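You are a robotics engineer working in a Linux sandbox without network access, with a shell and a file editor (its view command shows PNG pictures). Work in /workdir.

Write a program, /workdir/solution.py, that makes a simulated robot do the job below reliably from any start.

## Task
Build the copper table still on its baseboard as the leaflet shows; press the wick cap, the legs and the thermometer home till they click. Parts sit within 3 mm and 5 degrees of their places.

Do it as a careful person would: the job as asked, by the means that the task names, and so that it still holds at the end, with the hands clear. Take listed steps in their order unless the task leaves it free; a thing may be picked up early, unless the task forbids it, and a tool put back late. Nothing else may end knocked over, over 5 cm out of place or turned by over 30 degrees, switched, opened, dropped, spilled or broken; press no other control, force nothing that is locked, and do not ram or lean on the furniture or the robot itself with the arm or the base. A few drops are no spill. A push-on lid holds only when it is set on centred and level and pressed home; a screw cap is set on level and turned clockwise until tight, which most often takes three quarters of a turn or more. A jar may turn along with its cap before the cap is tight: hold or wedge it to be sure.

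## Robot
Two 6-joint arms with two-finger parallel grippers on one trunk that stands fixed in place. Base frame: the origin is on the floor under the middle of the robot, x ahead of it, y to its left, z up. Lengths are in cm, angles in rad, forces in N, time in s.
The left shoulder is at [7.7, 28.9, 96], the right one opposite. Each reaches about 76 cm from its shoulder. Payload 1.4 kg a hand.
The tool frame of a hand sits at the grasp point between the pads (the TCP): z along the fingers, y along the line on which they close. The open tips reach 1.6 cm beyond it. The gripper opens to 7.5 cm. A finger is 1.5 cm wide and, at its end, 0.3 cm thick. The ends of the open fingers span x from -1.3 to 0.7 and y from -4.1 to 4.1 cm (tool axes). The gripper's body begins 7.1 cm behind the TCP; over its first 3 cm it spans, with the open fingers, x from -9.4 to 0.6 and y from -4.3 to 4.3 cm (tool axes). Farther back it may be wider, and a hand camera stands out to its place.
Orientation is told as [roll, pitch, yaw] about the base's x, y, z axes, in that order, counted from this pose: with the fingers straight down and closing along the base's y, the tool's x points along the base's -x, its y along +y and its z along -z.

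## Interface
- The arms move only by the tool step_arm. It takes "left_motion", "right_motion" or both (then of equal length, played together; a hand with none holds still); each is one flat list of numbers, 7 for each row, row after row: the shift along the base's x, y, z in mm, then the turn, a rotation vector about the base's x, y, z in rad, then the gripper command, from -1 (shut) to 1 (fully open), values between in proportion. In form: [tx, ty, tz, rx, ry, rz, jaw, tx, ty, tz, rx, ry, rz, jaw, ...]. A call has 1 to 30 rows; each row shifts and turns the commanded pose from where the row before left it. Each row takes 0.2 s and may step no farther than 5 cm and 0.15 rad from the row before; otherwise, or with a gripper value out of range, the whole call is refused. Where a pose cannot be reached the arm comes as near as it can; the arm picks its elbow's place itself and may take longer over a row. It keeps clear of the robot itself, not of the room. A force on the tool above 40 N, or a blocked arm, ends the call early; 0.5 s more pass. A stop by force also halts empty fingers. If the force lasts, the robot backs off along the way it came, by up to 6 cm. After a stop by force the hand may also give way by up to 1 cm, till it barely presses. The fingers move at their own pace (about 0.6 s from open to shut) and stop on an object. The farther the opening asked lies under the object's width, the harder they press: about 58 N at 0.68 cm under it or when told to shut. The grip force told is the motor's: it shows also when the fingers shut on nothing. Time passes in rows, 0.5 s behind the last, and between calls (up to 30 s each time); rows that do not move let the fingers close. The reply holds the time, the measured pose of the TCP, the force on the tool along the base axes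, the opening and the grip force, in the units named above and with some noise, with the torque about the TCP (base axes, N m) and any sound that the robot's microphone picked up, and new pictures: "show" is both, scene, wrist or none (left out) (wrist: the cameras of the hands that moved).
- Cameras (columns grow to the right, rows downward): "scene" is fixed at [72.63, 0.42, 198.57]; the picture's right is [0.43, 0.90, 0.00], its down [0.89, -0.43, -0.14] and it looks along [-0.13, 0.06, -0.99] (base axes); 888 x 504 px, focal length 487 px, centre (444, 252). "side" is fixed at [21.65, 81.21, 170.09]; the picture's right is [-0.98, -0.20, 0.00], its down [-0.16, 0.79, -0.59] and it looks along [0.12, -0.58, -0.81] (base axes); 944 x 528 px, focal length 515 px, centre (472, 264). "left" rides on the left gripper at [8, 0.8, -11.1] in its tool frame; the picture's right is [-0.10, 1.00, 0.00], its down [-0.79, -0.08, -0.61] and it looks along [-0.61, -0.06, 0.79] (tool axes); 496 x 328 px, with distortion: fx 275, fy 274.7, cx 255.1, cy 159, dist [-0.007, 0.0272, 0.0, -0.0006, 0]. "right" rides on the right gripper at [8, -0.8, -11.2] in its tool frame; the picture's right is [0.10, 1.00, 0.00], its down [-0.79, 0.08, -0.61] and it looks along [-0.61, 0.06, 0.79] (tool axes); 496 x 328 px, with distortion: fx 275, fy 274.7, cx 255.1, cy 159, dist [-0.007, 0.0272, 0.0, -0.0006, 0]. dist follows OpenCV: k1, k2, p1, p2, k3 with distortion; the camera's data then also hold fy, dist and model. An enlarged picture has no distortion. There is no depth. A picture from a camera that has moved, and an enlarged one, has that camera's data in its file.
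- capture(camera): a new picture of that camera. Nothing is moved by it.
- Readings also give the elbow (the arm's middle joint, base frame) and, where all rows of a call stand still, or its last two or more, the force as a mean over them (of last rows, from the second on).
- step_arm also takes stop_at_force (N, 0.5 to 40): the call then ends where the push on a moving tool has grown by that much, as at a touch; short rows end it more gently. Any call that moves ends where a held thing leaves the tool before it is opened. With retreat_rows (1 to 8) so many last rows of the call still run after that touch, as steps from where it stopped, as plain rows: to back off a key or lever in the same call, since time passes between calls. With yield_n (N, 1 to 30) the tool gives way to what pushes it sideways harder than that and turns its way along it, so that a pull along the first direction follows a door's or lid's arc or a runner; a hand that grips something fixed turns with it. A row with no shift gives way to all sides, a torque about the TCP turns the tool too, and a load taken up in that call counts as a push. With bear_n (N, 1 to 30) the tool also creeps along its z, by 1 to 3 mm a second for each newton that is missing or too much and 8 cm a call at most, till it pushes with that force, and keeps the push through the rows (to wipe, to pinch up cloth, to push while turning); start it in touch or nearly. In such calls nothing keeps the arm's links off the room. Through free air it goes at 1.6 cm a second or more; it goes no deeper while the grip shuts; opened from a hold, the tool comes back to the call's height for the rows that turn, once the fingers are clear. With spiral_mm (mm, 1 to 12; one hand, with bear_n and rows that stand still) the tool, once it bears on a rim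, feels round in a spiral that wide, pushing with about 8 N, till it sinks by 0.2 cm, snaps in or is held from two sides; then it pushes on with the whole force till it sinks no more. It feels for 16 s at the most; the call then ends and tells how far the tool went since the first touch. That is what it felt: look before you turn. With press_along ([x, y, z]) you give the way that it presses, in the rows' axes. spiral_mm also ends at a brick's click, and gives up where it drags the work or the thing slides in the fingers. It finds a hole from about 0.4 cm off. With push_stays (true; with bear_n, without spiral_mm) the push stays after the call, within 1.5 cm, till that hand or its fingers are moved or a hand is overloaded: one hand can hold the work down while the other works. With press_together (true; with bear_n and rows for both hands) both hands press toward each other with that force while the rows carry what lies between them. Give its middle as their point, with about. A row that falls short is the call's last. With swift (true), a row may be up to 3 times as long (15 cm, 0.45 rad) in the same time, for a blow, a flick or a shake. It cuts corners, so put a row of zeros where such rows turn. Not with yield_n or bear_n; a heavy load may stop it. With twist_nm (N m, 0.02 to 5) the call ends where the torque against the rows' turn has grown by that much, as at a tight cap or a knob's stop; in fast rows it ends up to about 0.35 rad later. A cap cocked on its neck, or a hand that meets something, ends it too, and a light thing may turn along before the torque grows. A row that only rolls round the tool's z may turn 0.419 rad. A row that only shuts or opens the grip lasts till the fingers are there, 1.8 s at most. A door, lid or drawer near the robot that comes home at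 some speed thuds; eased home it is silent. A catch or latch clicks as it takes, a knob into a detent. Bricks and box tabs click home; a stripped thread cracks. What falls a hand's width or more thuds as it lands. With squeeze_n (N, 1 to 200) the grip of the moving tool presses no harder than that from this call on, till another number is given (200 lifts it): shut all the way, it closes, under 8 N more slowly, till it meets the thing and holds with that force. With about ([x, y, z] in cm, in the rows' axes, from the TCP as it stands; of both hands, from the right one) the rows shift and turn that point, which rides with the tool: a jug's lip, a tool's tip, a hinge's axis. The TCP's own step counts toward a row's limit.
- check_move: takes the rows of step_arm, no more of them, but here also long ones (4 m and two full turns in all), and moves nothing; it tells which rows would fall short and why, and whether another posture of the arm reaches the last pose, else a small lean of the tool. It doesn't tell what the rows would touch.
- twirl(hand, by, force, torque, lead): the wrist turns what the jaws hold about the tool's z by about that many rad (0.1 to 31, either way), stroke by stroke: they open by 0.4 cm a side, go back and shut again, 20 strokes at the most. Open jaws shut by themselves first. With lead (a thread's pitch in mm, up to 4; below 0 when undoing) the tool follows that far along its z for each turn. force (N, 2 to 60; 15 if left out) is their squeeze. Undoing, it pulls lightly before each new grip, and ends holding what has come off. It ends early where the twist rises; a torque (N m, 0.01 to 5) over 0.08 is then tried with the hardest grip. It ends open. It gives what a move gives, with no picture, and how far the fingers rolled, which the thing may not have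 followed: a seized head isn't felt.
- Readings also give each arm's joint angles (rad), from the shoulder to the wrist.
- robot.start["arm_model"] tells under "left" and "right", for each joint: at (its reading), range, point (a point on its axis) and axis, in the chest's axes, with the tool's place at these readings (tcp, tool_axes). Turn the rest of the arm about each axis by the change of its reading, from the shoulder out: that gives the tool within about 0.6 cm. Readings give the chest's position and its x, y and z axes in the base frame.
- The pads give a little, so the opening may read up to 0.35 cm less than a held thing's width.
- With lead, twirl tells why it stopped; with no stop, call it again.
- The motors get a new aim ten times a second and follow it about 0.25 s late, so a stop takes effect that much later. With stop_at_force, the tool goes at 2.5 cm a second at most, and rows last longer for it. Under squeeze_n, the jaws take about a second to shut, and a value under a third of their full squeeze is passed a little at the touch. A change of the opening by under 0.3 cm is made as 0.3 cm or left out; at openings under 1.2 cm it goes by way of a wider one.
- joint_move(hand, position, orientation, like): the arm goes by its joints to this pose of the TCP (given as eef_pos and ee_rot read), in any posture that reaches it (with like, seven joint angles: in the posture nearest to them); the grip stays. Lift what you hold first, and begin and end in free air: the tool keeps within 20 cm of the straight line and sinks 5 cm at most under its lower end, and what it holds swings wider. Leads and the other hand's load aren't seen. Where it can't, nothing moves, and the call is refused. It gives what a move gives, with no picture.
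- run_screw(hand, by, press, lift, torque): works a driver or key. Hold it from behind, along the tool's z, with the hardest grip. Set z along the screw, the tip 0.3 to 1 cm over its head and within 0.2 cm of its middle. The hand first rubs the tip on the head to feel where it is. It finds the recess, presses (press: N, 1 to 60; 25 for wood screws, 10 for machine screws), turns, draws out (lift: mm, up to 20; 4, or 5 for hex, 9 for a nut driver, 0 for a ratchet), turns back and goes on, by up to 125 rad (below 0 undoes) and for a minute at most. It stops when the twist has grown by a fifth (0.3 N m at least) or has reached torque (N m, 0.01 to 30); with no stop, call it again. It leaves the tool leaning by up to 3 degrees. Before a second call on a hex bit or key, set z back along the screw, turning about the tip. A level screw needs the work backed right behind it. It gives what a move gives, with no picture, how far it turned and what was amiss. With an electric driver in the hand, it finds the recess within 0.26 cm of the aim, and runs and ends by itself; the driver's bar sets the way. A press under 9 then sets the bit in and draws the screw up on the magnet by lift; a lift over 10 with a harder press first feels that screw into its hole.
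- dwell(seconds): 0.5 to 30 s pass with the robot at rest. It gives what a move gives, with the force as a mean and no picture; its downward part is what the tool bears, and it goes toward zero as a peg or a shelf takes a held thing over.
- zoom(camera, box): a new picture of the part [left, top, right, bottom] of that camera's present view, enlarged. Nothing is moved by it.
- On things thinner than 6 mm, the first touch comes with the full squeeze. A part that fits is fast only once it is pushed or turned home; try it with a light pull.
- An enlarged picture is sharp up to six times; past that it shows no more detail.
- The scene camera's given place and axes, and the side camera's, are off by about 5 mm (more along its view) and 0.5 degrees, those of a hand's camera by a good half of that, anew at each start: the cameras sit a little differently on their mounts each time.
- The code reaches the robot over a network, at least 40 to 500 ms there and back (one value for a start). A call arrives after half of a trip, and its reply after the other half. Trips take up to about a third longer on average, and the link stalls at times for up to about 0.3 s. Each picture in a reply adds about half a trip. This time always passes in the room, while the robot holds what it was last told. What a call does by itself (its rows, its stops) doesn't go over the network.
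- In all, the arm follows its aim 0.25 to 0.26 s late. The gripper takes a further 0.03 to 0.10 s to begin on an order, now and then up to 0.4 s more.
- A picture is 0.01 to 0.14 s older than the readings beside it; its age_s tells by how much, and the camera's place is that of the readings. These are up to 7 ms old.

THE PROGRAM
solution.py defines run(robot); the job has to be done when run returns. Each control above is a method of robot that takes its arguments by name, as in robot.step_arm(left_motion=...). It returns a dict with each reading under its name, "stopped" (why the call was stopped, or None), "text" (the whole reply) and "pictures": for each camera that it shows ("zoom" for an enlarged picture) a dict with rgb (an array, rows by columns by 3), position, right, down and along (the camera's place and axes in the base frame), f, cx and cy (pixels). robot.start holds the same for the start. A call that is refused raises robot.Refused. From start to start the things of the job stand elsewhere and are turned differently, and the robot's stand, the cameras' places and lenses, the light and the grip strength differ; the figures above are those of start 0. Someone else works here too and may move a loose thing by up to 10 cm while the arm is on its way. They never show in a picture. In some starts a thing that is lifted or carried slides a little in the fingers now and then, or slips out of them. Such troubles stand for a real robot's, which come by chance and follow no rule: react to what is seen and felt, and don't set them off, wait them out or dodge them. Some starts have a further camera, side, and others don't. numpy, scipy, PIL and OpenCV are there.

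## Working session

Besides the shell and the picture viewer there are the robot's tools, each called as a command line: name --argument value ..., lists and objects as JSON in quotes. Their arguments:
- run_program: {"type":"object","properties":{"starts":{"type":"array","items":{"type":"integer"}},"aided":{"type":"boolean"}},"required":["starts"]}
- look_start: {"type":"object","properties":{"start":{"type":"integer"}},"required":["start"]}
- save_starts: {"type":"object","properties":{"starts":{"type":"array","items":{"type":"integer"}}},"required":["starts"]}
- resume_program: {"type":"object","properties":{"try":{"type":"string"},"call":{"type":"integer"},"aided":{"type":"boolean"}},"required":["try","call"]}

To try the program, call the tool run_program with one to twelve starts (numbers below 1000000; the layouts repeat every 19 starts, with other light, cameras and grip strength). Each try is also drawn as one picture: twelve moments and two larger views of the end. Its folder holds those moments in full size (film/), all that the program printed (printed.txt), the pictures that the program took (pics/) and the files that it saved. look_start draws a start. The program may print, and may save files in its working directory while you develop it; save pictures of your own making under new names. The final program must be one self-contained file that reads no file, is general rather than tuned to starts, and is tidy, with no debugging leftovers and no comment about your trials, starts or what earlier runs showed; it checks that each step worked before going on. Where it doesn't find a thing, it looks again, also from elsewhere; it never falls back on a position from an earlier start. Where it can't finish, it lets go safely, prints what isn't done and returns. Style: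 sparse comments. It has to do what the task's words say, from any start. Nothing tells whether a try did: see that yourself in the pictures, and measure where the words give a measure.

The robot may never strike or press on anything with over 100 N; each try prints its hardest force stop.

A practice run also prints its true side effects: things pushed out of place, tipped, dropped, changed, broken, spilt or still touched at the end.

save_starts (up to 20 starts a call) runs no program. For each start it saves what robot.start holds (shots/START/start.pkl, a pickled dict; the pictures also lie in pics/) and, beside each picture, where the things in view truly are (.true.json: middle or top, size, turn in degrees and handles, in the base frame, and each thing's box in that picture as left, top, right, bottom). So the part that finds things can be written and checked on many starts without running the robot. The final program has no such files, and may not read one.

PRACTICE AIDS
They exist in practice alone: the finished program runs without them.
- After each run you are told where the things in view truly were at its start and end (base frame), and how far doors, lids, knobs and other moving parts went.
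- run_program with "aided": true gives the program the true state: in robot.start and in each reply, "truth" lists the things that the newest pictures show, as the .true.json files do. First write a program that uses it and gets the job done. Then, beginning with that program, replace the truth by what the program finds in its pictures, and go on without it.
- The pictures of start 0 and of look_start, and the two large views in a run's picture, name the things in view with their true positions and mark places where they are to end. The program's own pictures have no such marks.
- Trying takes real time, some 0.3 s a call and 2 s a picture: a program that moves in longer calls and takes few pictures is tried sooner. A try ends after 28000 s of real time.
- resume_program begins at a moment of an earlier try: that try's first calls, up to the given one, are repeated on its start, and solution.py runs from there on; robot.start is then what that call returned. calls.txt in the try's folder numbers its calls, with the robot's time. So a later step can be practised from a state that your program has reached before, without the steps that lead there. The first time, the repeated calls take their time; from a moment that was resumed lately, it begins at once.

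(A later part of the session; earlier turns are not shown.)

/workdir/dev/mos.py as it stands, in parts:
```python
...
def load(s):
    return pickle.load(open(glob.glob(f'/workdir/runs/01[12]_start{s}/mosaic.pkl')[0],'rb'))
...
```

```bash
cd /workdir && cat src/e_kin.py src/f_arm.py src/g_room.py
```

```text
# ---------------------------------------------------------------- the arms' geometry

HANDS = ("left", "right")
DOWN = np.diag([-1.0, 1, -1])
ROOT = {"left": np.array([6.0, 30, 96]), "right": np.array([6.0, -30, 96])}
UPPER, FORE, CRANK, WRIST, SHOULDER = 26.4, 25.224, 0.2402, 7.4, 2.0
TIP = np.array([4.4, 0, 16.61])
LOW = np.array([-2.5, -1.53, 0.04, -1.535, -1.535, -2.059])
HIGH = np.array([2.5, 2.05, 3.05, 1.535, 1.535, 2.059])


def tool(yaw, lean=0.0, roll=0.0):
    """Tool axes: the camera looks toward `yaw`, and the fingers lean forward from straight down."""
    yaw, lean, roll = np.broadcast_arrays(yaw, lean, roll)
    return Rotation.from_euler("xyz", np.stack([roll, -lean, yaw], -1)).as_matrix() @ DOWN


def chain(hand, q):
    """The tool's pose, and a point on each joint's axis with that axis."""
    h, a, b, c, t, r = np.moveaxis(np.asarray(q, float), -1, 0)[..., None]
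    out, side = np.cos(h) * EX + np.sin(h) * EY, np.cos(h) * EY - np.sin(h) * EX
    ray = lambda angle: out * np.sin(angle) + EZ * np.cos(angle)
    shoulder = ROOT[hand] + SHOULDER * out
    elbow = shoulder + UPPER * ray(a)
    wrist = elbow + FORE * ray(a + b - CRANK)
    d, up = ray(a + b + c), ray(a + b + c - np.pi / 2)
    centre = wrist + WRIST * d
    z, y = d * np.cos(t) + side * np.sin(t), side * np.cos(t) - d * np.sin(t)
    x = y * np.sin(r) - up * np.cos(r)
    R = np.stack([x, np.cross(z, x), z], -1)
    points = np.stack([ROOT[hand] + 0 * out, shoulder, elbow, wrist, centre, centre], -2)
    return pose(centre + R @ TIP, R), points, np.stack([EZ + 0 * out, side, side, side, up, z], -2)


def forward(hand, q):
    return chain(hand, q)[0]


def inverse(hand, T):
    """Joint angles for tool poses, and how far (rad) they stay from the limits; below 0 is out of reach."""
    x, z = T[..., :3, 0], T[..., :3, 2]
    dot = lambda u, v: (u * v).sum(-1)
    C = T[..., :3, 3] - T[..., :3, :3] @ TIP - ROOT[hand]
    h = heading(C)
    out, side = np.stack([np.cos(h), np.sin(h), 0 * h], -1), np.stack([-np.sin(h), np.cos(h), 0 * h], -1)
    t = np.arcsin(np.clip(dot(z, side), -1, 1))
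    pitch = np.arctan2(dot(z, out), z[..., 2]) % (2 * np.pi)
    u, w = dot(C, out) - SHOULDER - WRIST * np.sin(pitch), C[..., 2] - WRIST * np.cos(pitch)
    span = np.hypot(u, w)
    bend = np.arccos(np.clip((span ** 2 - UPPER ** 2 - FORE ** 2) / (2 * UPPER * FORE), -1, 1))
    a = np.arctan2(u, w) - np.arctan2(FORE * np.sin(bend), UPPER + FORE * np.cos(bend))
    up = EZ * np.sin(pitch)[..., None] - out * np.cos(pitch)[..., None]
    r = np.arctan2(dot(x, np.cross(up, z)), -dot(x, up))
    q = np.stack([h, a, bend + CRANK, pitch - a - bend - CRANK, t, r], -1)
    slack = np.minimum(np.minimum(q - LOW, HIGH - q).min(-1), (UPPER + FORE - 0.3 - span) / 12)
    return q, np.minimum(slack, (dot(C, out) - 8) / 20)


def read_pose(reply, hand):
    return pose(reply[hand + "_eef_pos"], Rotation.from_euler("xyz", reply[hand + "_ee_rot"]).as_matrix() @ DOWN)


# ---------------------------------------------------------------- cameras and arms

PLAY, KICK = np.array([3, 10, 7, 5, 4.5, 4]) * 0.9e-3, 0.004
OPEN = 7.5


class Mishap(Exception):
    """A step did not go as meant."""


class Camera:
    """A fixed camera; `drift` corrects its given place."""

    def __init__(self, robot, name):
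        self.robot, self.name, self.drift = robot, name, np.eye(4)
        self.lens = View(robot.start["pictures"][name])

    def placed(self, given=None):
        return self.drift @ self.lens.T

    def zoom(self, lo, hi):
        pic = self.robot.zoom(camera=self.name, box=[int(x) for x in (*lo, *hi)])["pictures"]["zoom"]
        view = View(pic, self.placed(camera_pose(pic)))
        view.given = camera_pose(pic)
        return view

    def look(self, point, radius):
        """An enlarged picture of the room round a point."""
        lens, p = self.lens, apply(inv(self.placed()), point)
        depth = max(p[2], 1.0)
        half = lens.size * np.clip(radius * lens.f * norm(p) / depth ** 2 / lens.size[1], 1 / 12, 0.5)
        middle = np.clip(lens.c + lens.f * p[:2] / depth, half, lens.size - half)
        return self.zoom(middle - half, middle + half)


def sag(q):
    """How far the links bend under their own weight, unseen by the motors."""
    upper, fore, hand = np.moveaxis(np.sin(np.cumsum(q[..., 1:4], -1) - [0, CRANK, CRANK]), -1, 0)
    return DEG * np.stack([0 * hand, 0.5 * upper, 2.5 * (fore - 1) + 0.6 * hand, 0.5 * hand, 0 * hand, 0 * hand], -1)


class Arm(Camera):
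    """Works in true poses: `bias`, `mount` and `drift` correct what the motors and the camera's data tell."""

    def __init__(self, robot, name, readings):
        super().__init__(robot, name)
        self.readings, self.jaw, self.load = readings, OPEN, None
        self.bias, self.side = np.zeros(6), np.zeros(6)
        self.mount = self.given_mount = inv(read_pose(robot.start, name)) @ self.lens.T

    def true(self, read):
        raw = inverse(self.name, read)[0]
        return raw + self.bias + sag(raw)

    def raw(self, q):
        return q - self.bias - sag(q - self.bias)

    @property
    def q(self):
        return self.true(read_pose(self.readings, self.name))

    @property
    def T(self):
        return self.drift @ forward(self.name, self.q)

    @property
    def width(self):
        return self.readings[self.name + "_grip_width"]

    def placed(self, given=None):
        q = self.q if given is None else self.true(given @ inv(self.given_mount))
        return self.drift @ forward(self.name, q) @ self.mount

    def solve(self, T):
        q, slack = inverse(self.name, inv(self.drift) @ T)
        raw = self.raw(q)
        stretch = np.minimum(slack + 0.02, (raw[..., 2] - CRANK - 0.12) / 4)
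        return q, np.minimum(stretch, np.minimum(raw - LOW, HIGH - raw).min(-1))

    def send(self, steps, **options):
        rows = np.c_[np.reshape(steps, (-1, 6)) * [10, 10, 10, 1, 1, 1], np.full(np.size(steps) // 6, self.jaw / 3.75 - 1)]
        self.readings.update(self.robot.step_arm(**{self.name + "_motion": rows.ravel().tolist()}, **options))
        return not self.readings["stopped"]

    def play(self, path, **options):
        """One row for each posture; a joint that turns back is first led across its friction's dead band."""
        path = np.vstack([self.q, path])
        sides = [self.side]
        for d in np.diff(path, axis=0):
            sides.append(np.clip(sides[-1] + d / KICK, -1, 1))
        aims = forward(self.name, self.raw(path) + PLAY * np.array(sides))
        steps = gap(aims[:-1], aims[1:])
        for i in range(0, len(steps), 30):
            self.side = sides[min(i + 30, len(steps))]
            if not self.send(steps[i:i + 30], **options):
                return False
        return True

    def line(self, T, step=1.2, **options):
        start = self.T
        d = gap(start, T)
        n = int(max(norm(d[:3]) / step, norm(d[3:]) / 0.06)) + 1
        q, slack = self.solve(np.array([nudged(start, d * (i + 1) / n) for i in range(n)]))
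        if slack.min() < -0.03:
            raise Mishap("a pose is out of reach")
        return self.play(q, **options)

    def reach(self, T, within=0.1, tries=4):
        """Goes straight to a pose, then takes out what the soft joints leave."""
        for i in range(tries):
            d = gap(self.T, T)
            if norm(d[:3]) < within and norm(d[3:]) < 0.08 * within:
                break
            if not self.line(nudged(self.T, d * (1 if norm(d[:3]) > 0.3 else 0.75))):
                raise Mishap(self.readings["stopped"])

    def follow(self, postures):
        """Goes through the postures, easing into and out of each."""
        path, u = [self.q], np.linspace(0, 1, 40)
        for q in postures:
            T = forward(self.name, path[-1] + np.outer(u, q - path[-1]))
            d = gap(T[:-1], T[1:])
            rows = np.r_[0, np.cumsum(np.maximum(norm(d[:, :3], axis=1) / 4.1, norm(d[:, 3:], axis=1) / 0.125))]
            pace = np.r_[0.4, np.ones(int(rows[-1])), 0.45, 0.15]
            path += list(path[-1] + np.outer(np.interp(np.cumsum(pace) / pace.sum() * rows[-1], rows, u), q - path[-1]))
        if not self.play(path[1:]):
            raise Mishap(self.readings["stopped"])

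    def grip(self, width, **options):
        self.jaw = float(np.clip(width, 0, OPEN))
        self.send(np.zeros((4, 6)), **options)

# ---------------------------------------------------------------- things, and the room between them

class Body:
    """A thing whose pose is kept relative to what carries it."""

    def __init__(self, kind, T, parent=None):
        self.kind, self.shape = kind, SHAPES[kind]
        self.put(T, parent)

    def put(self, T, parent=None):
        self.parent, self.local = parent, T if parent is None else inv(parent.T) @ T

    @property
    def T(self):
        return self.local if self.parent is None else self.parent.T @ self.local

    @property
    def centre(self):
        return apply(self.T, self.shape.centre)


def solids(bodies):
    return [(body.shape, body.T) for body in bodies]


def finger_section(z):
    """How thick a finger is, and where its back edge lies."""
    return (np.interp(z, [-7.1, -4.3, -1.5, -0.8, 1.6], [2.65, 1.84, 0.67, 0.55, 0.3]),
            np.interp(z, [-5.5, -4.3, 1.6], [-9.4, -5.8, -0.7]))


def finger_balls():
    for z in (1.45, 1, 0.5, 0, -0.55, -1.15, -1.8, -2.6, -3.5, -4.6, -6):
        thick, back = finger_section(z)
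        for x in np.linspace(back + thick / 2, 0.7 - thick / 2, int((0.7 - back) / max(0.6, 0.8 * thick)) + 2):
            yield from ((x, side * thick / 2, z, thick / 2) for side in (-1, 1))


FINGERS = np.array(list(finger_balls()))
PALM = np.array([(x, y, -8.6, 2) for x in (-7.9, -5.5, -3.2, -0.9) for y in (-2.8, 0, 2.8)]
                + [(-4.4, 0, z, 3.6) for z in (-12, -15, -18)] + [(-8, 0, -13, 2.8)]
                + [(x, 0, -12, 1.5) for x in (0.5, 2.5, 4.5, 6.5)] + [(8.6, y, -11.9, 2.3) for y in (-0.7, 0.7)])
LINKS = np.array([(1 - u, u, 0) for u in np.linspace(0, 1, 7)] + [(0, 0.5, 0.5), (0, 0, 1)])
RADII = np.r_[FINGERS[:, 3], PALM[:, 3], np.full(len(LINKS), 5.3)]
SPREAD = np.outer(np.r_[np.sign(FINGERS[:, 1]), np.zeros(len(PALM))], EY) / 2
GLOBE = unit([p for p in itertools.product(np.linspace(-1, 1, 5), repeat=3) if max(map(abs, p)) == 1])
TRUNK = Shape(box((-10, -44, 80), (16.5, 44, 86.5)), box((-10, -11, 87), (5, 11, 150)), grain=1.5)


def balls(arm, q, width):
    """The middles of spheres that wrap the fingers, the hand and the forearm."""
    T, joints, _ = chain(arm.name, q)
    hand = np.r_[FINGERS, PALM][:, :3] + np.multiply.outer(width, SPREAD)
    return apply(arm.drift, np.concatenate([apply(T, hand), LINKS @ joints[..., 2:5, :]], -2))


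@functools.lru_cache
def gripper(width):
    fingers = [Hull([(x, side * (width / 2 + u), z) for z in span for u in (-0.03, finger_section(z)[0] + 0.08)
                     for x in (0.78, finger_section(z)[1] - 0.08)])
               for side in (-1, 1) for span in ((1.5, -1.5), (-1.5, -5.5, -7.1))]
    return Shape(*fingers, box((-9.4, -4.3, -10.1), (0.6, 4.3, -7.1)), grain=2)


def screens(arm, own=False, q=None, width=None):
    """What an arm hides from a camera."""
    T, joints, _ = chain(arm.name, arm.q if q is None else q)
    out = [(gripper(round(arm.width if width is None else width, 1)), arm.drift @ T)]
    if not own:
        lens = apply(T, [(-4.4, 0, -12), (8, 0, -12), (9, 0, -12)])
        links = Tube(np.r_[joints[1:5], lens[:1]], 4.6)
        out.append((Shape(links, Tube(lens[:2], 0.9), Tube(lens[1:], 2.1), grain=3), arm.drift))
    return out


class Room:
    """Tells how much room an arm has among the given solids and the other arm."""

    def __init__(self, things, other=None, q=None):
        clouds = [apply(T, shape.cloud) for shape, T in things] + [TRUNK.cloud]
        if other is not None:
            P = balls(other, other.q if q is None else q, other.width)
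            wide = RADII[:, None, None] + 1.5
            clouds.append(thinned((P[:, None] + wide * GLOBE).reshape(-1, 3), 1.2))
        self.tree = cKDTree(np.concatenate(clouds), balanced_tree=False, compact_nodes=False)

    def around(self, P, r, most):
        d = self.tree.query(P, distance_upper_bound=np.max(r) + most)[0]
        return np.minimum((np.minimum(d, P[..., 2] - TABLE) - r).min(-1), most)

    def gaps(self, arm, q, width, load=None):
        """The room left round the fingers, round the rest of the arm and round what it carries."""
        P, cuts = balls(arm, q, width), (0, 80, len(FINGERS), len(RADII) - len(LINKS), len(RADII))
        tips, roots, palm, links = (self.around(P[..., a:b, :], RADII[a:b], 2) for a, b in zip(cuts, cuts[1:]))
        carried = 2 + 0 * tips
        if load is not None:
            shape, local = load
            carried = self.around(apply(arm.drift @ forward(arm.name, q) @ local, shape.points), 0.2, 2)
        return np.stack([np.minimum(tips, roots), np.minimum(palm, links), carried], -1)

    def passes(self, arm, start, end, width, load, least):
        """Whether the straight way between two postures keeps the room asked for, less so near its ends."""
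        length = np.abs(end - start) @ [55, 55, 45, 28, 20, 12]
        u = np.linspace(0, 1, int(length / 1.2) + 3)[1:-1, None]
        need = np.minimum(np.minimum(least[0] + 0.1 * u * length, least[1] + 0.1 * (1 - u) * length), least[2])
        q = start + u * (end - start)
        return all((self.gaps(arm, q[k::5], width, load) >= need[k::5]).all() for k in range(min(5, len(q))))

    def route(self, arm, goal, width, load=None):
        """Postures to pass on a clear way to the goal."""
        ends = np.array([arm.q, goal])
        rng = np.random.default_rng(0)
        raised = [q + lift * np.array([0, -1, bend, -bend / 2, 0, 0]) for q in ends for lift in (0.1, 0.2, 0.35, 0.55) for bend in (0, 1)]
        between = ends[0] + rng.uniform(-0.1, 1.1, (90, 1)) * (goal - ends[0]) + rng.normal([0, -0.25, 0.1, 0, 0, 0], 0.25, (90, 6))
        nodes = np.r_[raised, between]
        nodes = nodes[arm.solve(arm.drift @ forward(arm.name, nodes))[1] > 0.03]
        nodes = np.r_[ends, nodes]
        room = self.gaps(arm, nodes, width, load)
        for wanted in (1.7, 0.9, 0.4):
            least = np.minimum(room - 0.15, wanted)
            cost, known = norm((nodes[:, None] - nodes) * [1.4, 1.4, 1, 0.7, 0.5, 0.4], axis=2) + 0.1, set()
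            tight = np.r_[False, False, room[2:].min(1) < wanted]
            cost[tight], cost[:, tight] = np.inf, np.inf
            for _ in range(120):
                far, before = dijkstra(cost, indices=1, return_predecessors=True)
                if np.isinf(far[0]):
                    break
                way = [0]
                while way[-1] != 1:
                    way.append(before[way[-1]])
                for i, j in zip(way, way[1:]):
                    if (i, j) not in known and not self.passes(arm, nodes[i], nodes[j], width, load, (least[i], least[j], wanted)):
                        cost[i, j] = cost[j, i] = np.inf
                        break
                    known.add((i, j))
                else:
                    return nodes[way[1:]]
        raise Mishap("there is no clear way for the %s arm" % arm.name)
```

```bash
cd /workdir && cat src/h_plan.py src/j_job.py
```

```text
# ---------------------------------------------------------------- the steps, and how each part is held

# on, at: its seat; entry: how deep it goes in; turns: in how many turned ways it fits (36 for round parts);
# click: it must be pressed home; pads: (height on its axis, width there, cost) of the places to grip it
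Part = collections.namedtuple("Part", "on at entry turns click squeeze pads")
KIT = {
    "burner": Part("baseboard", (BURNER_X, 0, BOARD_TOP), 0.62, 36, False, 200, [(2.0, 5.2, 0)]),
    "cap": Part("burner", (0, 0, 2.76), 0.84, 36, True, 200, [(1.4, 2.7, 0)]),
    "leg": Part("baseboard", (BURNER_X, 0, BOARD_TOP), 1.41, 36, True, 200, [(5, 1, 0), (6.5, 1, 0.1), (8, 1, 0.3)]),
    "ring": Part("baseboard", (BURNER_X, 0, BOARD_TOP + 9), 1.0, 3, False, 200, [(0.45, 2.3, 0)]),
    "boiler": Part("ring", (0, 0, -2.25), 2.55, 36, False, 200, [(8.15, 5, 0)]),
    "sieve": Part("boiler", (0, 0, 5.38), 3.42, 36, False, 200, [(5.1, 1.27, 0)]),
    "glass": Part("baseboard", (GLASS_X, 0, BOARD_TOP), 0.52, 36, False, 25, [(3.4, 3.8, 0)]),
    "cooler": Part("baseboard", (PEDESTAL_X, 0, 8.03), 0.84, 1, False, 200, [(5, 5.74, 0), (6.6, 5.74, 0.1)]),
    "coil": Part("cooler", (0, 0, 0.3), 7.5, 36, False, 200, [(9, 1.88, 0), (4.8, 5.3, 2), (0.9, 0.56, 3)]),
    "head": Part("boiler", (0, 0, 7.7), 3.3, 1, False, 200, [(8.7, 2.16, 0)]),
    "thermometer": Part("head", (0, 0, 5.62), 3.67, 36, True, 200, [(5, 3.6, 0)]),
}
TURNS = spin(np.arange(36) * 10 * DEG)
PAD, LOOSE = np.array([0, 0, 0.6]), 1.4


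@functools.lru_cache
def holds(kind):
    """Tool poses in a part's frame, by hold and by turn about its axis; the widths and costs of the holds."""
    leans = np.arange(-180, 180, 12) if kind in ("coil", "thermometer") else np.arange(-24, 100, 8)
    sides = (-5.65, 5.65) if kind == "ring" else (0,)
    poses, widths, costs = [], [], []
    for (z, width, cost), lean, y in itertools.product(KIT[kind].pads, leans, sides):
        R = tool(0, lean * DEG)
        poses.append(pose([0.3 * (y != 0) * -1, y, z] - R @ PAD, R))
        widths.append(width)
        costs.append(cost + abs(lean - (80 if len(leans) > 20 else 20)) / 80)
    return TURNS @ np.array(poses)[:, None], np.array(widths), np.array(costs)


def opening(width):
    return np.minimum(width + LOOSE, OPEN)


def effort(arm, room, T, width, wanted=True):
    """How awkward each tool pose is for an arm: infinite where it is out of reach or has no room."""
    q, slack = arm.solve(T)
    cost = 7 * np.maximum(0.18 - slack, 0) + 0.3 * np.abs(q[..., 4]) + 0.1 * np.abs(q[..., 5])
    cost = np.where((slack > 0.025) & wanted, cost, np.inf)
    ok = np.isfinite(cost)
    if room is not None and ok.any():
        fingers, rest, _ = room.gaps(arm, q[ok], np.broadcast_to(width, ok.shape)[ok]).T
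        crowd = 2.5 * np.maximum(0.65 - fingers, 0) + 0.6 * np.maximum(1.6 - rest, 0)
        cost[ok] += np.where((fingers > 0.08) & (rest > 0.1), crowd, np.inf)
    return cost


def best_turn(cost, turns):
    """For each hold, the least cost among the turns that leave a part looking the same."""
    return np.tile(cost.reshape(*cost.shape[:-1], turns, -1).min(-2), turns)


def way_out(arm, room, T, width, rise):
    """The shift that takes open fingers clear of a part, if there is one and the hand can also rise."""
    back = -T[:3, 2]
    ways = unit([back, 2 * back + EZ, back + EZ, back + 2.5 * EZ, EZ, back - 0.4 * EZ, EZ]) * np.r_[np.full(6, 4.5), rise][:, None]
    q, slack = arm.solve(shifted(T, ways[:, None] * np.linspace(0.2, 1, 5)[:, None]))
    gaps = room.gaps(arm, q, width)
    score = np.minimum(gaps[..., 0], 0.6).mean(1) + 0.3 * gaps[:, -1, :2].min(1) - 0.02 * np.arange(7)
    ok = (slack.min(1) > 0.01) & (gaps[..., :2].min((1, 2)) > 0.05)
    if slack[-1].min() > 0.01 and gaps[-1, :, 1].min() > 0.05 and ok[:-1].any():
        return ways[np.argmax(np.where(ok, score, -9)[:-1])]


SIGHT = unit([-0.4, 0, 0.92])


def vantages(arm, room, point, ranges, lowest=0):
    """Postures with room to spare from which a hand's camera has the point in clear view, and where that camera is."""
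    yaw, lean, far = np.reshape(np.meshgrid(np.arange(24) * 15 * DEG, np.arange(-12, 73, 12) * DEG, ranges), (3, -1))
    R = tool(yaw, lean)
    eye = point - R @ SIGHT * far[:, None]
    T = pose(eye - R @ arm.mount[:3, 3], R)
    q, slack = arm.solve(T)
    ok = (slack > 0.1) & (np.minimum(T[:, 2, 3], eye[:, 2] - 2) > lowest)
    ok[ok] = room.gaps(arm, q[ok], arm.jaw).min(-1) > 1.9
    return q[ok], eye[ok]

# ---------------------------------------------------------------- the job

PARK = np.array([1.45, -0.25, 1.95, 1.3, 0, 0])
ONE = np.eye(4)


class Cell:
    """The two arms and what stands on the table."""

    def __init__(self, robot):
        self.readings = dict(robot.start)
        self.arms = [Arm(robot, name, self.readings) for name in HANDS]
        self.fixed = [Camera(robot, name) for name in ("scene", "side") if name in robot.start["pictures"]]
        self.bodies = []

    def other(self, arm):
        return self.arms[arm is self.arms[0]]

    def named(self, kind):
        return next((body for body in self.bodies if body.kind == kind), None)

    def besides(self, *bodies):
        return [body for body in self.bodies if body not in bodies]

    def travel(self, arm, q):
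        room = Room(solids(self.besides(arm.load)), self.other(arm))
        if arm.load:
            way = room.route(arm, q, arm.width, (arm.load.shape, arm.load.local))
        else:
            way = room.route(arm, q, arm.jaw)
        arm.follow(way)

    def park(self, *arms):
        for arm in arms or self.arms:
            q = PARK * [np.sign(ROOT[arm.name][1]), 1, 1, 1, 1, 1]
            if np.abs(q - arm.q).max() > 0.15:
                self.travel(arm, q)
            arm.drift = ONE

    def hiding(self, camera, *but):
        """The solids that may stand between a camera and the given bodies."""
        return solids(self.besides(*but)) + [s for arm in self.arms for s in screens(arm, arm is camera)]

    def calibrate(self):
        """Looks at the baseboard from several sides and works out each arm's offsets and the board's place."""
        board, sights = self.named("baseboard"), []
        first, x = board.T, np.zeros(27)
        doubt = np.r_[np.tile(np.r_[np.array([1, 1, 1, 3, 3, 3]) * DEG, np.full(3, 0.3), np.full(3, 0.3 * DEG)], 2), 1, 1, DEG]

        def misses(x):
            for arm, part in zip(self.arms, (x[:12], x[12:24])):
                arm.bias, arm.mount = part[:6], nudged(arm.given_mount, part[6:])
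            board.put(nudged(first, np.r_[x[24:26], 0, 0, 0, x[26]]))
            out = [W @ gap(view.T @ inv(arm.placed(view.given)) @ board.T @ inv(L), seen) for arm, view, L, seen, W in sights]
            return np.r_[np.ravel([r / np.sqrt(1 + r @ r / 30) ** 0.5 for r in out]), x / doubt]

        for arm in self.arms:
            postures, eyes = vantages(arm, Room(solids(self.bodies), self.other(arm)), board.centre, (27, 34, 42), TABLE + 18)
            apart, good = -norm(postures[:, 4:], axis=1) - eyes[:, 2] * -0.02, 0
            for i in range(9):
                q = postures[np.argmax(apart)]
                apart = np.minimum(apart if i else np.inf, norm((postures - q) * [1.5, 1.5, 1.5, 1, 1, 0.6], axis=1))
                self.travel(arm, q)
                view = arm.zoom((70, 0), (426, 235))
                F, wide = pose(view.eye), 3.5 if good == 0 else 2 if good < 3 else 0.8
                along, L = unit(board.centre - view.eye), inv(F) @ board.T
                guesses = [nudged(F, np.r_[along * a, along * b * DEG] * wide) for a in (-0.5, 0, 0.5) for b in (-1.4, -0.7, 0, 0.7, 1.4)]
                fit = seek([view], [(board.shape, L)], F, belief(0.6 * wide, wide), self.hiding(arm, board), guesses)
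                if fit.score > 0.35 and fit.count > 150:
                    spread = np.linalg.inv(fit.info + belief(9, 30)) + np.linalg.inv(belief(0.06, 0.08))
                    sights.append((arm, view, L, fit.T, np.linalg.cholesky(np.linalg.inv(spread)).T))
                    for _ in range(3):
                        r = misses(x)
                        J = np.array([misses(x + d) - r for d in np.diag(doubt) / 100]).T * 100
                        x = x - doubt * np.linalg.lstsq(J, r, rcond=None)[0]
                    self.last = misses(x)
                    good += 1
                if good == 5:
                    break
            if good < 3:
                raise Mishap("the %s hand's camera does not find the baseboard" % arm.name)
            self.park(arm)


class Job(Cell):
    def still(self, *but):
        board = self.named("baseboard")
        return [b for b in self.besides(*but) if b is board or isinstance(b.parent, Body)]

    def register(self, camera, view, focus, *but):
        """Corrects a camera's place by what it sees of the still."""
        F, still = pose(focus), self.still(*but)
        group = sorted([(b.shape, inv(F) @ b.T) for b in still], key=lambda g: norm(apply(g[1], g[0].centre)))
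        fit = seek([view], group, F, belief(0.2, 0.3), self.hiding(camera, *still))
        if fit.score > 0.25:
            camera.drift, view.T = F @ inv(fit.T) @ camera.drift, F @ inv(fit.T) @ view.T
        return fit

    def options(self, part, T, room, wanted=(True, True)):
        G, widths, _ = holds(part.kind)
        return np.array([effort(arm, room, T @ G, opening(widths)[:, None], w) for arm, w in zip(self.arms, wanted)])

    def choose(self, part, goal, rise):
        """The arm and hold that take a part from where it is to the goal, or None."""
        (G, widths, costs), turns = holds(part.kind), KIT[part.kind].turns
        here, there = Room(solids(self.bodies)), Room(solids(self.besides(part)) + [(part.shape, goal)])
        pick = self.options(part, part.T, here)
        put = self.options(part, goal, there, np.isfinite(best_turn(pick, turns)))
        for _ in range(60):
            total = pick + best_turn(put, turns) + costs[:, None]
            a, h, t = np.unravel_index(np.argmin(total), total.shape)
            if np.isinf(total[a, h, t]):
                return None
            same = np.arange(t, t + 36, 36 // turns) % 36
            u, arm, width = same[np.argmin(put[a, h, same])], self.arms[a], opening(widths[h])
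            if way_out(arm, here, part.T @ G[h, t], width, 3) is None:
                pick[a, h, t] = np.inf
            elif way_out(arm, there, goal @ G[h, u], width, rise) is None:
                put[a, h, u] = np.inf
            else:
                return total[a, h, t], arm, G[h, t], widths[h]

    def spot(self, arm, part, shift, turn):
        """Measures a part on the table with a hand's camera."""
        view = arm.look(part.centre, part.shape.radius + 2 * shift + 0.5)
        F = pose(part.centre)
        fit = seek([view], [(part.shape, inv(F) @ part.T)], F, belief([shift, shift, 0.12], [0.6, 0.6, turn]), self.hiding(arm, part))
        if fit.score < 0.25:
            raise Mishap("the %s is not where it was" % part.kind)
        part.put(fit.T @ inv(F) @ part.T)

    def take(self, part, arm, G, width):
        back = way_out(arm, Room(solids(self.bodies)), part.T @ G, opening(width), 3)
        arm.jaw = opening(width)
        self.travel(arm, arm.solve(shifted(part.T @ G, back))[0])
        self.spot(arm, part, 0.5, 3)
        arm.reach(shifted(part.T @ G, back), 0.3, 1)
        arm.reach(part.T @ G, 0.15, 2)
        self.spot(arm, part, 0.15, 1)
        arm.reach(part.T @ G, 0.1, 3)
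        arm.grip(0, squeeze_n=KIT[part.kind].squeeze)
        if abs(arm.width + 0.15 - width) > 0.45:
            raise Mishap("the fingers have not closed on the %s" % part.kind)
        held = inv(arm.T) @ part.T
        part.parent, part.local, arm.load = arm, shifted(held, -EY * apply(held @ G, PAD)[1]), part
        arm.reach(shifted(arm.T, 3 * EZ), 0.5, 1)
        self.gauge(arm, [arm.look(part.centre, part.shape.radius + 1)], [arm], 0.15, 2)

    def gauge(self, arm, views, cameras, shift, turn):
        """Measures how a part sits in the fingers."""
        part, F = arm.load, arm.T @ pose(PAD)
        prior = belief([shift, min(shift, 0.08), shift], [turn / 2, turn, turn / 2], F[:3, :3])
        hiding = solids(self.besides(part)) + screens(arm, len(views) == 1)
        fit = seek(views, [(part.shape, inv(F) @ part.T)], F, prior, hiding)
        if fit.score > 0.25:
            part.put(fit.T @ inv(F) @ part.T, arm)
        return fit

    def aim(self, arm, goal, rise):
        """The goal, turned to suit the arm that holds the part, and the way out for its fingers."""
        part = arm.load
        goals = goal @ TURNS[::36 // KIT[part.kind].turns]
        room, width = Room(solids(self.besides(part)) + [(part.shape, goal)]), opening(arm.width)
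        cost = effort(arm, room, goals @ inv(part.local), width)
        for i in np.argsort(cost)[:np.isfinite(cost).sum()]:
            back = way_out(arm, room, goals[i] @ inv(part.local), width, rise)
            if back is not None:
                return goals[i], back
        raise Mishap("the %s cannot be set in as it is held" % part.kind)

    def post(self, arm, focus, goal, rise):
        """Brings the other hand's camera to where it sees the part and its seat from the side."""
        part, watcher = arm.load, self.other(arm)
        T = goal @ inv(part.local)
        q = arm.solve(T)[0]
        postures, eyes = vantages(watcher, Room(solids(self.bodies), arm, q), focus, (24, 31, 39, 48))
        ok = Room([], arm, arm.solve(shifted(T, rise * EZ - 4 * T[:3, 2]))[0]).gaps(watcher, postures, watcher.jaw).min(-1) > 1.5
        postures, eyes = postures[ok], eyes[ok]
        sight, own = unit(focus - eyes), unit(focus - (T @ arm.mount)[:3, 3])
        score = norm(np.cross(sight, own), axis=1) * np.minimum(norm(sight[:, :2], axis=1) + 0.2, 1) - 0.004 * norm(focus - eyes, axis=1)
        placed = shifted(goal, KIT[part.kind].entry * EZ)
        hiding = solids(self.besides(part)) + screens(arm, False, arm.solve(placed @ inv(part.local))[0])
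        best = np.argsort(-score)[:30]
        for i in best:
            P = part.shape.edges(placed, eyes[i], 0.4)[0]
            seen = ~np.any([shape.hides(To, P, eyes[i]) for shape, To in hiding], 0)
            score[i] *= np.average(seen, weights=1 / (3 + norm(P - focus, axis=1)))
        for i in best[np.argsort(-score[best])][:4]:
            try:
                return self.travel(watcher, postures[i])
            except Mishap:
                if self.readings["stopped"]:
                    raise
        raise Mishap("the other hand finds no place to watch from")
```

```bash
cd /workdir && cat dev/lib.py dev/hooks.py dev/x1.py dev/x2.py dev/t.py dev/fake.py dev/mos.py; ls runs; ls dev
```

```text
import glob,sys,pickle,json,time
for _f in sorted(glob.glob('/workdir/src/*.py')): exec(compile(open(_f).read(),_f,'exec'))
sys.path.insert(0,'/workdir/dev')
from mont import tile,save
np.set_printoptions(precision=2,suppress=True,linewidth=170)
def draw(view,items,col=(0,255,255),img=None,k=1,others=(),spacing=5):
    img=cv2.resize(view.rgb,None,fx=k,fy=k,interpolation=cv2.INTER_CUBIC) if img is None else img
    for i,(sh,T) in enumerate(items):
        P,uv,n=view.outline(sh,T,[o for j,o in enumerate(items) if j!=i]+list(others),spacing=spacing)
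        for p in uv: cv2.circle(img,tuple((((p+.5)*k-.5)*16).round().astype(int)),10,col,-1,cv2.LINE_AA,4)
    return img
# development wrapper: logging, overlays, checkpoints
import os,types
LOG=open('log.txt','w'); T0=time.time(); CALLS=[0]
def log(*a):
    print('[%d %.0fs]'%(CALLS[0],time.time()-T0),*[np.round(x,2) if isinstance(x,(float,np.ndarray,np.floating)) else x for x in a],file=LOG,flush=True)
def g6(d): return np.r_[np.round(d[:3]*10,1),np.round(d[3:]/DEG,1)]
class Spy:
    def __init__(s,robot): s.r=robot; s.start=robot.start; s.Refused=robot.Refused; s.truth={}
    def __getattr__(s,n):
        def f(**k):
            r=getattr(s.r,n)(**k); CALLS[0]+=1
            if n=='step_arm':
                opt={a:b for a,b in k.items() if 'motion' not in a}
                extra=[l for l in r['text'].split('\n') if not l.startswith(('t:','left_','right_','chest','truth','left joints allow','right joints allow','stops so far'))]
                if r['stopped'] or extra or set(opt)-{'squeeze_n'}: log('   step',opt,'|',' / '.join(extra)[:170])
            return r
        return f
_seek=seek; SHOTS=[0]; DRAW=[True]
def seek(views,group,T,prior,others=(),guesses=None):
    f=_seek(views,group,T,prior,others,guesses); who=sys._getframe(1).f_code.co_name
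    SHOTS[0]+=1; name=[k for k,s in SHAPES.items() if s is group[0][0]][0]
    log('  seek#%d'%SHOTS[0],who,name,'score %.2f n %d strain %.1f'%(f.score,f.count,f.strain),g6(gap(T,f.T)))
    if DRAW[0]:
        os.makedirs('fits',exist_ok=True)
        ims=[draw(v,[(s,f.T@L) for s,L in group],others=others,spacing=7) for v in views]
        cv2.imwrite('fits/%03d.jpg'%SHOTS[0],tile(ims,len(ims))[...,::-1],[1,88])
    return f
NAMES={'still baseboard':'baseboard','spirit burner':'burner','wick cap':'cap','stand leg':'leg','stand ring':'ring','copper boiler':'boiler','herb sieve':'sieve','receiving glass':'glass','copper cooler':'cooler','copper coil':'coil','onion head':'head','dial thermometer':'thermometer','ring rest':'rest','drilled parts block':'block','leaflet':'leaflet'}
def from_truth(t):
    k=NAMES[t['name']]; T=pose([*t['centre'][:2],t['foot_top_z'][0]],rot(EZ*t['yaw']*DEG))
    return k,T@pose({'head':[-4.85,0,0],'cooler':[-1.9,0,0],'leaflet':[0,-9.65,0]}.get(k,[0,0,0]))
exec(open('/workdir/dev/lib.py').read()); exec(open('/workdir/dev/hooks.py').read())
def aided_survey(J,robot):
    for arm in J.arms: arm.follow([PARK*[np.sign(ROOT[arm.name][1]),1,1,1,1,1]])
    for t in robot.capture(camera='scene')['truth']:
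        if t['name'] not in NAMES: continue
        k,T=from_truth(t)
        if k in('coil','thermometer'):
            v=J.fixed[0].look(np.array(t['centre']),9); sh=SHAPES[k]; F=pose(t['centre'])
            L=pose(R=rot(EY*np.pi/2))@pose(-sh.centre)
            f=seek([v],[(sh,L)],F,belief([.7,.7,.1],[60,5,200]),guesses=[F@spin(a*DEG) for a in range(0,360,10)]); T=f.T@L
        if k in('rest','block','leaflet'): continue
        J.bodies.append(Body(k,T))
        if k=='ring': J.bodies.append(Body('rest',T@pose([0,0,-1.8],rot(EZ*-20*DEG))))
    legs=[b for b in J.bodies if b.kind=='leg']
    J.bodies.append(Body('block',legs[1].T@pose([5.75,0,-.6])))
def state(tag,arm,goal):
    r=arm.readings; h=arm.name
    log(tag,'err',g6(gap(goal,arm.load.T)),'F',r[h+'_contact_force'],r.get(h+'_mean force'),'w',arm.width,'t',r['t'])
def measure(J,arm,focus,rad,shift=.15,turn=1.5):
    part=arm.load; views=[]
    for cam in (J.other(arm),arm):
        v=cam.look(focus,rad); J.register(cam,v,focus); views.append(v)
    return J.gauge(arm,views[::-1],None,shift,turn)
def place(J,part,goal):
    kit=KIT[part.kind]; rise=kit.entry+1.5
    plan=J.choose(part,goal,rise); c,arm,G,width=plan
    log('PLAN',part.kind,arm.name,'cost',c,'lean',np.degrees(np.arccos(-G[2,2])),'z',apply(G,PAD))
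    J.take(part,arm,G,width); log('width',arm.width,'local',g6(gap(inv(G),part.local)))
    goal,back=J.aim(arm,goal,rise)
    J.travel(arm,arm.solve(shifted(goal,rise*EZ)@inv(part.local))[0])
    focus=goal[:3,3]+EZ*(kit.entry+.5); J.post(arm,focus,goal,rise)
    over=shifted(goal,(kit.entry+.3)*EZ)
    for i in range(3):
        measure(J,arm,focus,part.shape.radius+(4 if i==0 else 1.5)); state('measured',arm,over)
        if i<2: arm.reach(over@inv(part.local),.06,4); state('reached',arm,over)
    arm.line(goal@inv(part.local),.3,stop_at_force=8); state('down',arm,goal)
    measure(J,arm,focus,part.shape.radius+1.5); state('measured',arm,goal)
    for F in ((8,15,25) if kit.click else (5,)):
        arm.send(np.zeros((10,6)),bear_n=F,press_along=[0,0,-1]); state('bear %d'%F,arm,goal)
        measure(J,arm,focus,part.shape.radius+1.5); state('measured',arm,goal)
    part.put(part.T,J.named(kit.on)); arm.load=None
    T=arm.T; arm.grip(opening(width)); log('opened',g6(gap(T,arm.T)))
    arm.reach(shifted(arm.T,back),.5,1)
    views=[]
    for cam in J.arms:
        v=cam.look(part.centre,part.shape.radius+2); J.register(cam,v,focus,part); views.append(v)
    F=pose(part.centre); f=seek(views,[(part.shape,inv(F)@part.T)],F,belief(.3,3),solids(J.besides(part))+screens(arm,True))
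    part.put(f.T@inv(F)@part.T,part.parent); log('FINAL',part.kind,g6(gap(goal,part.T)))
    J.park(J.other(arm),arm)
def run(robot):
    robot=Spy(robot); J=Job(robot); aided_survey(J,robot)
    T=J.named('baseboard').T; J.calibrate(); log('board moved',g6(gap(T,J.named('baseboard').T)),'res',J.last[:-27].reshape(-1,6))
    for a in J.arms: log(a.name,np.degrees(a.bias),g6(gap(a.given_mount,a.mount)))
    for k in ('burner','cap'):
        place(J,J.named(k),J.named(KIT[k].on).T@pose(KIT[k].at))
    for leg,p in zip([b for b in J.bodies if b.kind=='leg'],THIRDS):
        place(J,leg,J.named('baseboard').T@pose(np.r_[p,0]+KIT['leg'].at))
exec(open('/workdir/dev/x1.py').read().split('def state')[0])
def run(robot):
    robot=Spy(robot); J=Job(robot); aided_survey(J,robot); board=J.named('baseboard'); truth=board.T
    J.calibrate(); log('board moved',g6(gap(truth,board.T)))
    for b in J.besides(board): b.put(board.T@inv(truth)@b.T)
    out=dict(truth=truth,sights=[],press=[],mount=[a.given_mount for a in J.arms]); rng=np.random.default_rng(0)
    for arm in J.arms:
        qs,eyes=vantages(arm,Room(solids(J.bodies),J.other(arm)),board.centre,(20,27,34,42,50),TABLE+8); apart=np.full(len(qs),9.)
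        ok=forward(arm.name,qs)[:,0,3]<60; qs=qs[ok]; apart=apart[ok]; sel=[]
        for i in range(12):
            q=qs[np.argmax(apart)]; apart=np.minimum(apart,norm((qs-q)*[1.5,1.5,1.5,1,1,.6],axis=1)); sel.append(q)
        while sel:
            q=sel.pop(np.argmin([np.abs(s-arm.q).max() for s in sel])); q0=arm.q
            J.travel(arm,q); view=arm.zoom((70,0),(426,235)); F=pose(view.eye); L=inv(F)@board.T
            f=seek([view],[(board.shape,L)],F,belief(.5,.8),J.hiding(arm,board))
            out['sights'].append(dict(arm=arm.name,given=view.given,T=view.T,L=L,seen=f.T,info=f.info,score=f.score,side=np.sign(q-q0),joints=J.readings[arm.name+'_joint angles']))
        if arm.name=='left': J.park(arm)
    arm=J.arms[1]; arm.jaw=0; room=Room(solids(J.bodies),J.other(arm))
    def rec(tag,step):
        r=J.readings; out['press'].append(dict(tag=tag,step=step,read=read_pose(r,'right'),F=r['right_contact_force'],M=r['right_torque'],text=r['text'],stopped=r['stopped'],q=r['right_joint angles']))
    for lean,r in((20,40),(50,50)):
        az=np.arange(-40,40,3)*DEG; T=pose(np.c_[6+r*np.cos(az),-30+r*np.sin(az),74+1.6*np.cos(lean*DEG)+.7*np.sin(lean*DEG)+0*az],tool(az,lean*DEG))
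        q,sl=arm.solve(shifted(T,2*EZ)); g=room.gaps(arm,q,3.).min(1)-abs(az+.1)*.1; T=T[np.argmax(g)]; log('press at',T[:3,3],g.max())
        J.travel(arm,arm.solve(shifted(T,4*EZ))[0]); rec('start',np.zeros(6)); o=unit((T[:3,3]-ROOT['right'])*[1,1,0]); s=np.cross(EZ,o)
        def mv(tag,d,n=1,rotv=(0,0,0),**k):
            st=np.r_[d,rotv]; arm.send(np.tile(st/n,(n,1)),**k); rec(tag,st)
        mv('free',-EZ*1.,2); mv('free',-EZ*1.,2); mv('freestop',-EZ*.5,2,stop_at_force=8); mv('freestop',-EZ*.5,2,stop_at_force=8); mv('free',-EZ*.5,2)
        for i in range(14):
            mv('down',-EZ*.5,1)
            if J.readings['right_contact_force'][2]>20: break
        for d,tag in((o,'out'),(-o,'in'),(-o,'in'),(-o,'in'),(o,'out'),(o,'out'),(s,'side'),(-s,'side'),(-s,'side'),(s,'side')): mv(tag,d*.5)
        for v in (s,-s,-s,s,o,-o,-o,o,EZ,-EZ): mv('turn',np.zeros(3),1,v*.03)
        mv('rest',np.zeros(3),3)
        for i in range(9): mv('up',EZ*.7)
        mv('stop',-EZ*6,20,stop_at_force=6); mv('rest',np.zeros(3),3); mv('up',EZ*1,2); mv('up',EZ*4,3)
        arm.side=np.zeros(6)
    pickle.dump(out,open('x2.pkl','wb'))
exec(open('/workdir/dev/lib.py').read())
from scipy.optimize import least_squares
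X=[];Y=[]
for s in (3,11,15):
    for r in pickle.load(open(f'runs/014_start{s}/x2.pkl','rb'))['press']:
        if r['tag']=='start': cmd=r['read']; blk=[]; X.append(blk); dead=False
        dead|=bool(r['stopped'])
        cmd=nudged(cmd,r['step']); q=inverse('right',r['read'])[0]; dq=inverse('right',cmd)[0]-q
        T,pts,ax=chain('right',q); tau=-((np.cross(T[:3,3]-pts,r['F'])/100*ax).sum(1)+ax@r['M'])
        if not dead and r['F'][2]>4: blk.append(np.r_[dq,tau])
A=np.concatenate([np.array(b)-np.mean(b,0) for b in X if len(b)>3])
print('K',[(round((A[:,j]@A[:,6+j])/(A[:,j]@A[:,j]),1),round(np.corrcoef(A[:,j],A[:,6+j])[0,1],2)) for j in range(6)])
for s in (3,11,15):
    D=pickle.load(open(f'runs/014_start{s}/x2.pkl','rb')); S=[o for o in D['sights'] if o['score']>.4]
    for o in S:
        a=HANDS.index(o['arm']); o['a']=a; o['raw']=inverse(o['arm'],o['given']@inv(D['mount'][a]))[0]
        o['W']=np.linalg.cholesky(np.linalg.inv(np.linalg.inv(o['info']+belief(9,30))+np.linalg.inv(belief(.06,.08)))).T
    def res(x,free,extra,raw=False):
        B=nudged(D['truth'],np.r_[x[24:26],0,0,0,x[26]]*free); out=[]
        for o in S:
            p=x[12*o['a']:12*o['a']+12]; q=o['raw']+p[:6]+sag(o['raw'])
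            e=x[27+6*o['a']:33+6*o['a']]
            if extra=='side': q=q+e*o['side']
            if extra=='scale': q=q+e*o['raw']
            if extra=='sag': q=q+e*np.r_[0,np.sin(np.cumsum(o['raw'][1:4])-[0,CRANK,CRANK]),0,0]+np.r_[0,0,e[0]*np.sin(o['raw'][1:4].sum()-CRANK),0,e[4]*np.sin(o['raw'][4])*np.cos(o['raw'][1:4].sum()-CRANK),e[5]*np.sin(o['raw'][5])*np.sin(o['raw'][1:4].sum()-CRANK)]
            C=forward(o['arm'],q)@nudged(D['mount'][o['a']],p[6:])
            if extra=='base': C=pose(ROOT[o['arm']])@nudged(np.eye(4),e*[50,50,50,1,1,0])@pose(-ROOT[o['arm']])@C
            g=gap(o['T']@inv(C)@B@inv(o['L']),o['seen']); out.append(g if raw else o['W']@g)
        return np.array(out) if raw else np.r_[np.ravel(out),x/sg]
    sg=np.r_[np.tile(np.r_[np.array([1,1,1,3,3,3])*DEG,[.3]*3,[.3*DEG]*3],2),1,1,DEG,[DEG]*12]
    for free,extra in ((0,''),(1,''),(1,'side'),(1,'scale'),(1,'sag'),(1,'base')):
        r=least_squares(res,np.zeros(39),args=(free,extra),x_scale=sg); x=r.x; c=np.sqrt(np.diag(np.linalg.inv(r.jac.T@r.jac)))
        print(s,len(S),free,'%-5s'%extra,'chi %.0f'%(2*r.cost),'board',np.round(x[24:27]*[10,10,57],1),np.round(c[24:27]*[10,10,57],1),'b0',np.round(x[[0,12]]/DEG,1),np.round(x[27:]/DEG,2) if extra else '')
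# dry check of planner pieces without the simulator
exec(open('/workdir/dev/mos.py').read()); import os; os.chdir('/tmp'); exec(open('/workdir/dev/hooks.py').read())
class R:
    def __init__(s,n): s.start=pickle.load(open(f'/workdir/shots/{n}/start.pkl','rb'))
J=Job(R(3)); M=load(22)
for t in M['scenetruth']:
    k,T=from_truth(t); J.bodies.append(Body(k,T))
for k in('burner','cap','leg','ring','glass','cooler'):
    t=time.time(); p=J.named(k); r=J.choose(p,J.named('baseboard').T@pose(KIT[k].at if k!='leg' else np.r_[THIRDS[0],0]+KIT[k].at),2); print(k,r and (r[0],r[1].name,np.degrees(np.arccos(-r[2][2,2]))),time.time()-t)
a=J.arms[0]; t=time.time(); print(Room(solids(J.bodies),J.arms[1]).route(a,PARK,7.5),time.time()-t)
t=time.time(); print(len(vantages(a,Room(solids(J.bodies)),J.named('baseboard').centre,(27,34,42),92)[0]),time.time()-t)
exec(open('/workdir/dev/lib.py').read())
def dec(p): return {**p,'rgb':cv2.imdecode(p['rgb'],1)}
def load(s):
    return pickle.load(open(glob.glob(f'/workdir/runs/01[12]_start{s}/mosaic.pkl')[0],'rb'))
def stitched(pics):
    full=dec(pics[0]); k=3
    rgb=cv2.resize(full['rgb'],None,fx=k,fy=k,interpolation=cv2.INTER_CUBIC)
    for p in pics[1:]:
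        p=dec(p); x,y=round(full['cx']*k-p['cx']),round(full['cy']*k-p['cy']); h,w=p['rgb'].shape[:2]
        rgb[y:y+h,x:x+w]=p['rgb']
    return View({**full,'rgb':rgb,'f':full['f']*k,'cx':full['cx']*k,'cy':full['cy']*k})
def truepose(t): return pose([*t['centre'][:2],t['foot_top_z'][0]],rot(EZ*t['yaw']*DEG))
def tru(M,name,cam='scene'): return [t for t in M[cam+'truth'] if t['name']==name][0]
def fixed(M,cam):
    v=stitched(M[cam]); tb=truepose(tru(M,'still baseboard',cam))
    f=Fit([v],[(SHAPES['baseboard'],np.eye(4))],tb,belief(1,.5),gates=(25,15,8,4,3)); v.T=tb@inv(f.T)@v.T; return v
def crop(v,c,r,size=330,items=(),others=()):
    uv=v.project(np.array(c,float)); k=size/2/(r*v.f/norm(np.array(c)-v.eye))
    M=np.array([[k,0,size/2-uv[0]*k],[0,k,size/2-uv[1]*k]])
    w=View(dict(rgb=cv2.warpAffine(v.rgb,M,(size,size),flags=cv2.INTER_CUBIC),f=v.f*k,cx=(v.c[0]-uv[0])*k+size/2+.5,cy=(v.c[1]-uv[1])*k+size/2+.5),v.T)
    return draw(w,items,others=others,spacing=7)
002_start0
003_start16
004_start16
005_start10
005_start12
005_start3
006_start10
006_start16
006_start2
007_start16
007_start3
008_start0
009_start16
009_start3
010_start16
011_start19
011_start20
011_start21
011_start22
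011_start23
011_start24
011_start25
011_start26
011_start27
011_start28
012_start29
012_start30
012_start31
012_start32
012_start33
012_start34
012_start35
012_start36
012_start37
013_start3
014_start11
014_start15
014_start3
014_start7
__pycache__
cal_obs.pkl
calib16.py
coil-1.pkl
coil1.pkl
coil_fit.py
coilp.pkl
e0.py
e1.py
fake.py
finger_fit.py
hooks.py
lib.py
mont.py
mos.py
parts_fit.py
plot.py
shapefit.py
side.py
t.py
t2.py
x1.py
x2.py
```

View /workdir/start0/pics/000_side.png

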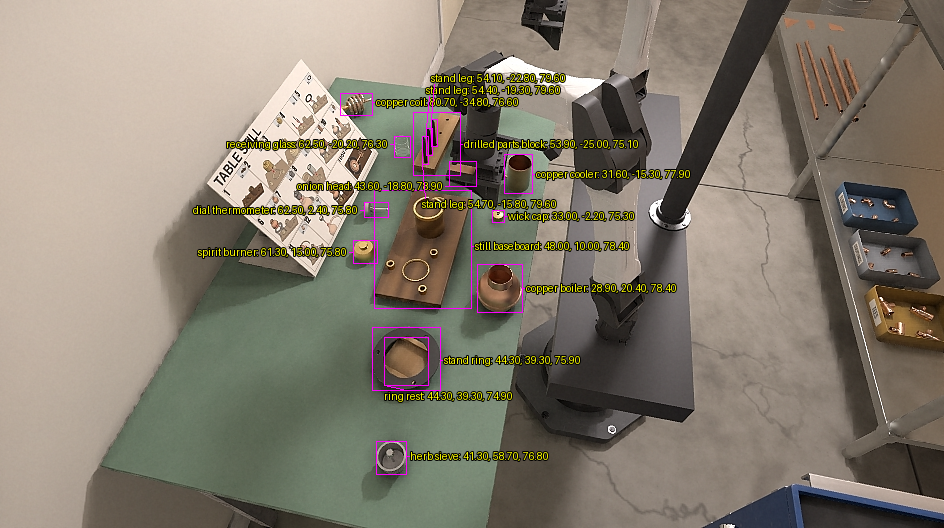

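```bash
cd /workdir && ls pics | head -80; python3 -c "
import pickle
D=pickle.load(open('dev/cal_obs.pkl','rb')); print(type(D), list(D.keys()) if hasattr(D,'keys') else len(D))
k=list(D)[0]
print(type(D[k]), len(D[k])); o=D[k][0]; print(type(o)); print({a:(getattr(b,'shape',b)) for a,b in o.items()} if hasattr(o,'items') else [getattr(b,'shape',b) for b in o])
"; cat dev/t2.py | head -30
```

```text
all0.png
all12.png
all18.png
all6.png
leaflet.png
m.png
m2.png
parts.png
<class 'dict'> [(16, 'left'), (16, 'right'), (2, 'left'), (2, 'right'), (10, 'left'), (10, 'right')]
<class 'list'> 18
<class 'dict'>
{'cmd': (4, 4), 'read': (4, 4), 'cam': (4, 4), 'obs': (4, 4), 'info': (6, 6), 'score': (), 'board': (4, 4), 'Tfit': (4, 4)}
exec(open('/workdir/dev/lib.py').read())
from scipy.optimize import least_squares
O=pickle.load(open('dev/cal_obs.pkl','rb'))
def torque(h,q):
    T,P,A=chain(h,q)
    com=[(P[1]+P[2])/2,(P[2]+P[3])/2,(P[3]+P[4])/2,apply(T,[-4.4,0,-11])]; m=[1.5,1.0,.8,.8]; first=[1,2,3,5]
    return np.array([sum(np.cross(c-P[j],-9.81*mm*EZ)@A[j]/100 for c,mm,f in zip(com,m,first) if f>=j) for j in range(6)])
for (s,h),L in O.items():
    q=np.array([inverse(h,o['read'])[0] for o in L]); lag=np.array([inverse(h,o['cmd'])[0] for o in L])-q; tq=np.array([torque(h,x) for x in q])
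    def res(x,use):
        off,mt,bd,cp,bl=x[:6]*use[0],x[6:12]*use[1],x[12:18]*use[2],x[18:24]*use[3],x[24:30]*use[4]
        out=[]
        for o,qq,l,t in zip(L,q,lag,tq):
            M=inv(o['read'])@o['cam']
            C=forward(h,qq+off+cp*t+bl*np.tanh(l/.004))@nudged(M,mt)
            Ct=nudged(o['board'],bd)@inv(o['obs'])
            out.append(gap(C@inv(M),Ct@inv(M))*[1,1,1,1/DEG/2,1/DEG/2,1/DEG/2])
        return np.r_[np.ravel(out),x[:6]*.5,x[6:9]*.1,x[9:12]*6,x[12:15]*np.array([1,1,1])*.7,x[15:18]*np.array([100,100,6]),x[18:]*1]
    print(s,h,'errs',np.abs([gap(o['read'],o['board']@inv(o['obs'])@inv(o['cam'])@o['read']) for o in L]).mean(0)*[1,1,1,1/DEG,1/DEG,1/DEG])
    for use in ((1,1,1,0,0),(1,1,1,1,0),(1,1,1,1,1)):
        r=least_squares(res,np.zeros(30),args=(use,)); e=r.fun[:6*len(L)].reshape(-1,6); x=r.x
        print('  rms',np.sqrt((e**2).mean(0))*[1,1,1,2,2,2],'off',x[:6]/DEG,'mount',x[6:9],x[9:12]/DEG,*(('\n        comp',x[18:24]/DEG,'bl',x[24:]/DEG,'board',x[12:15]) if use[4] else ()))
```

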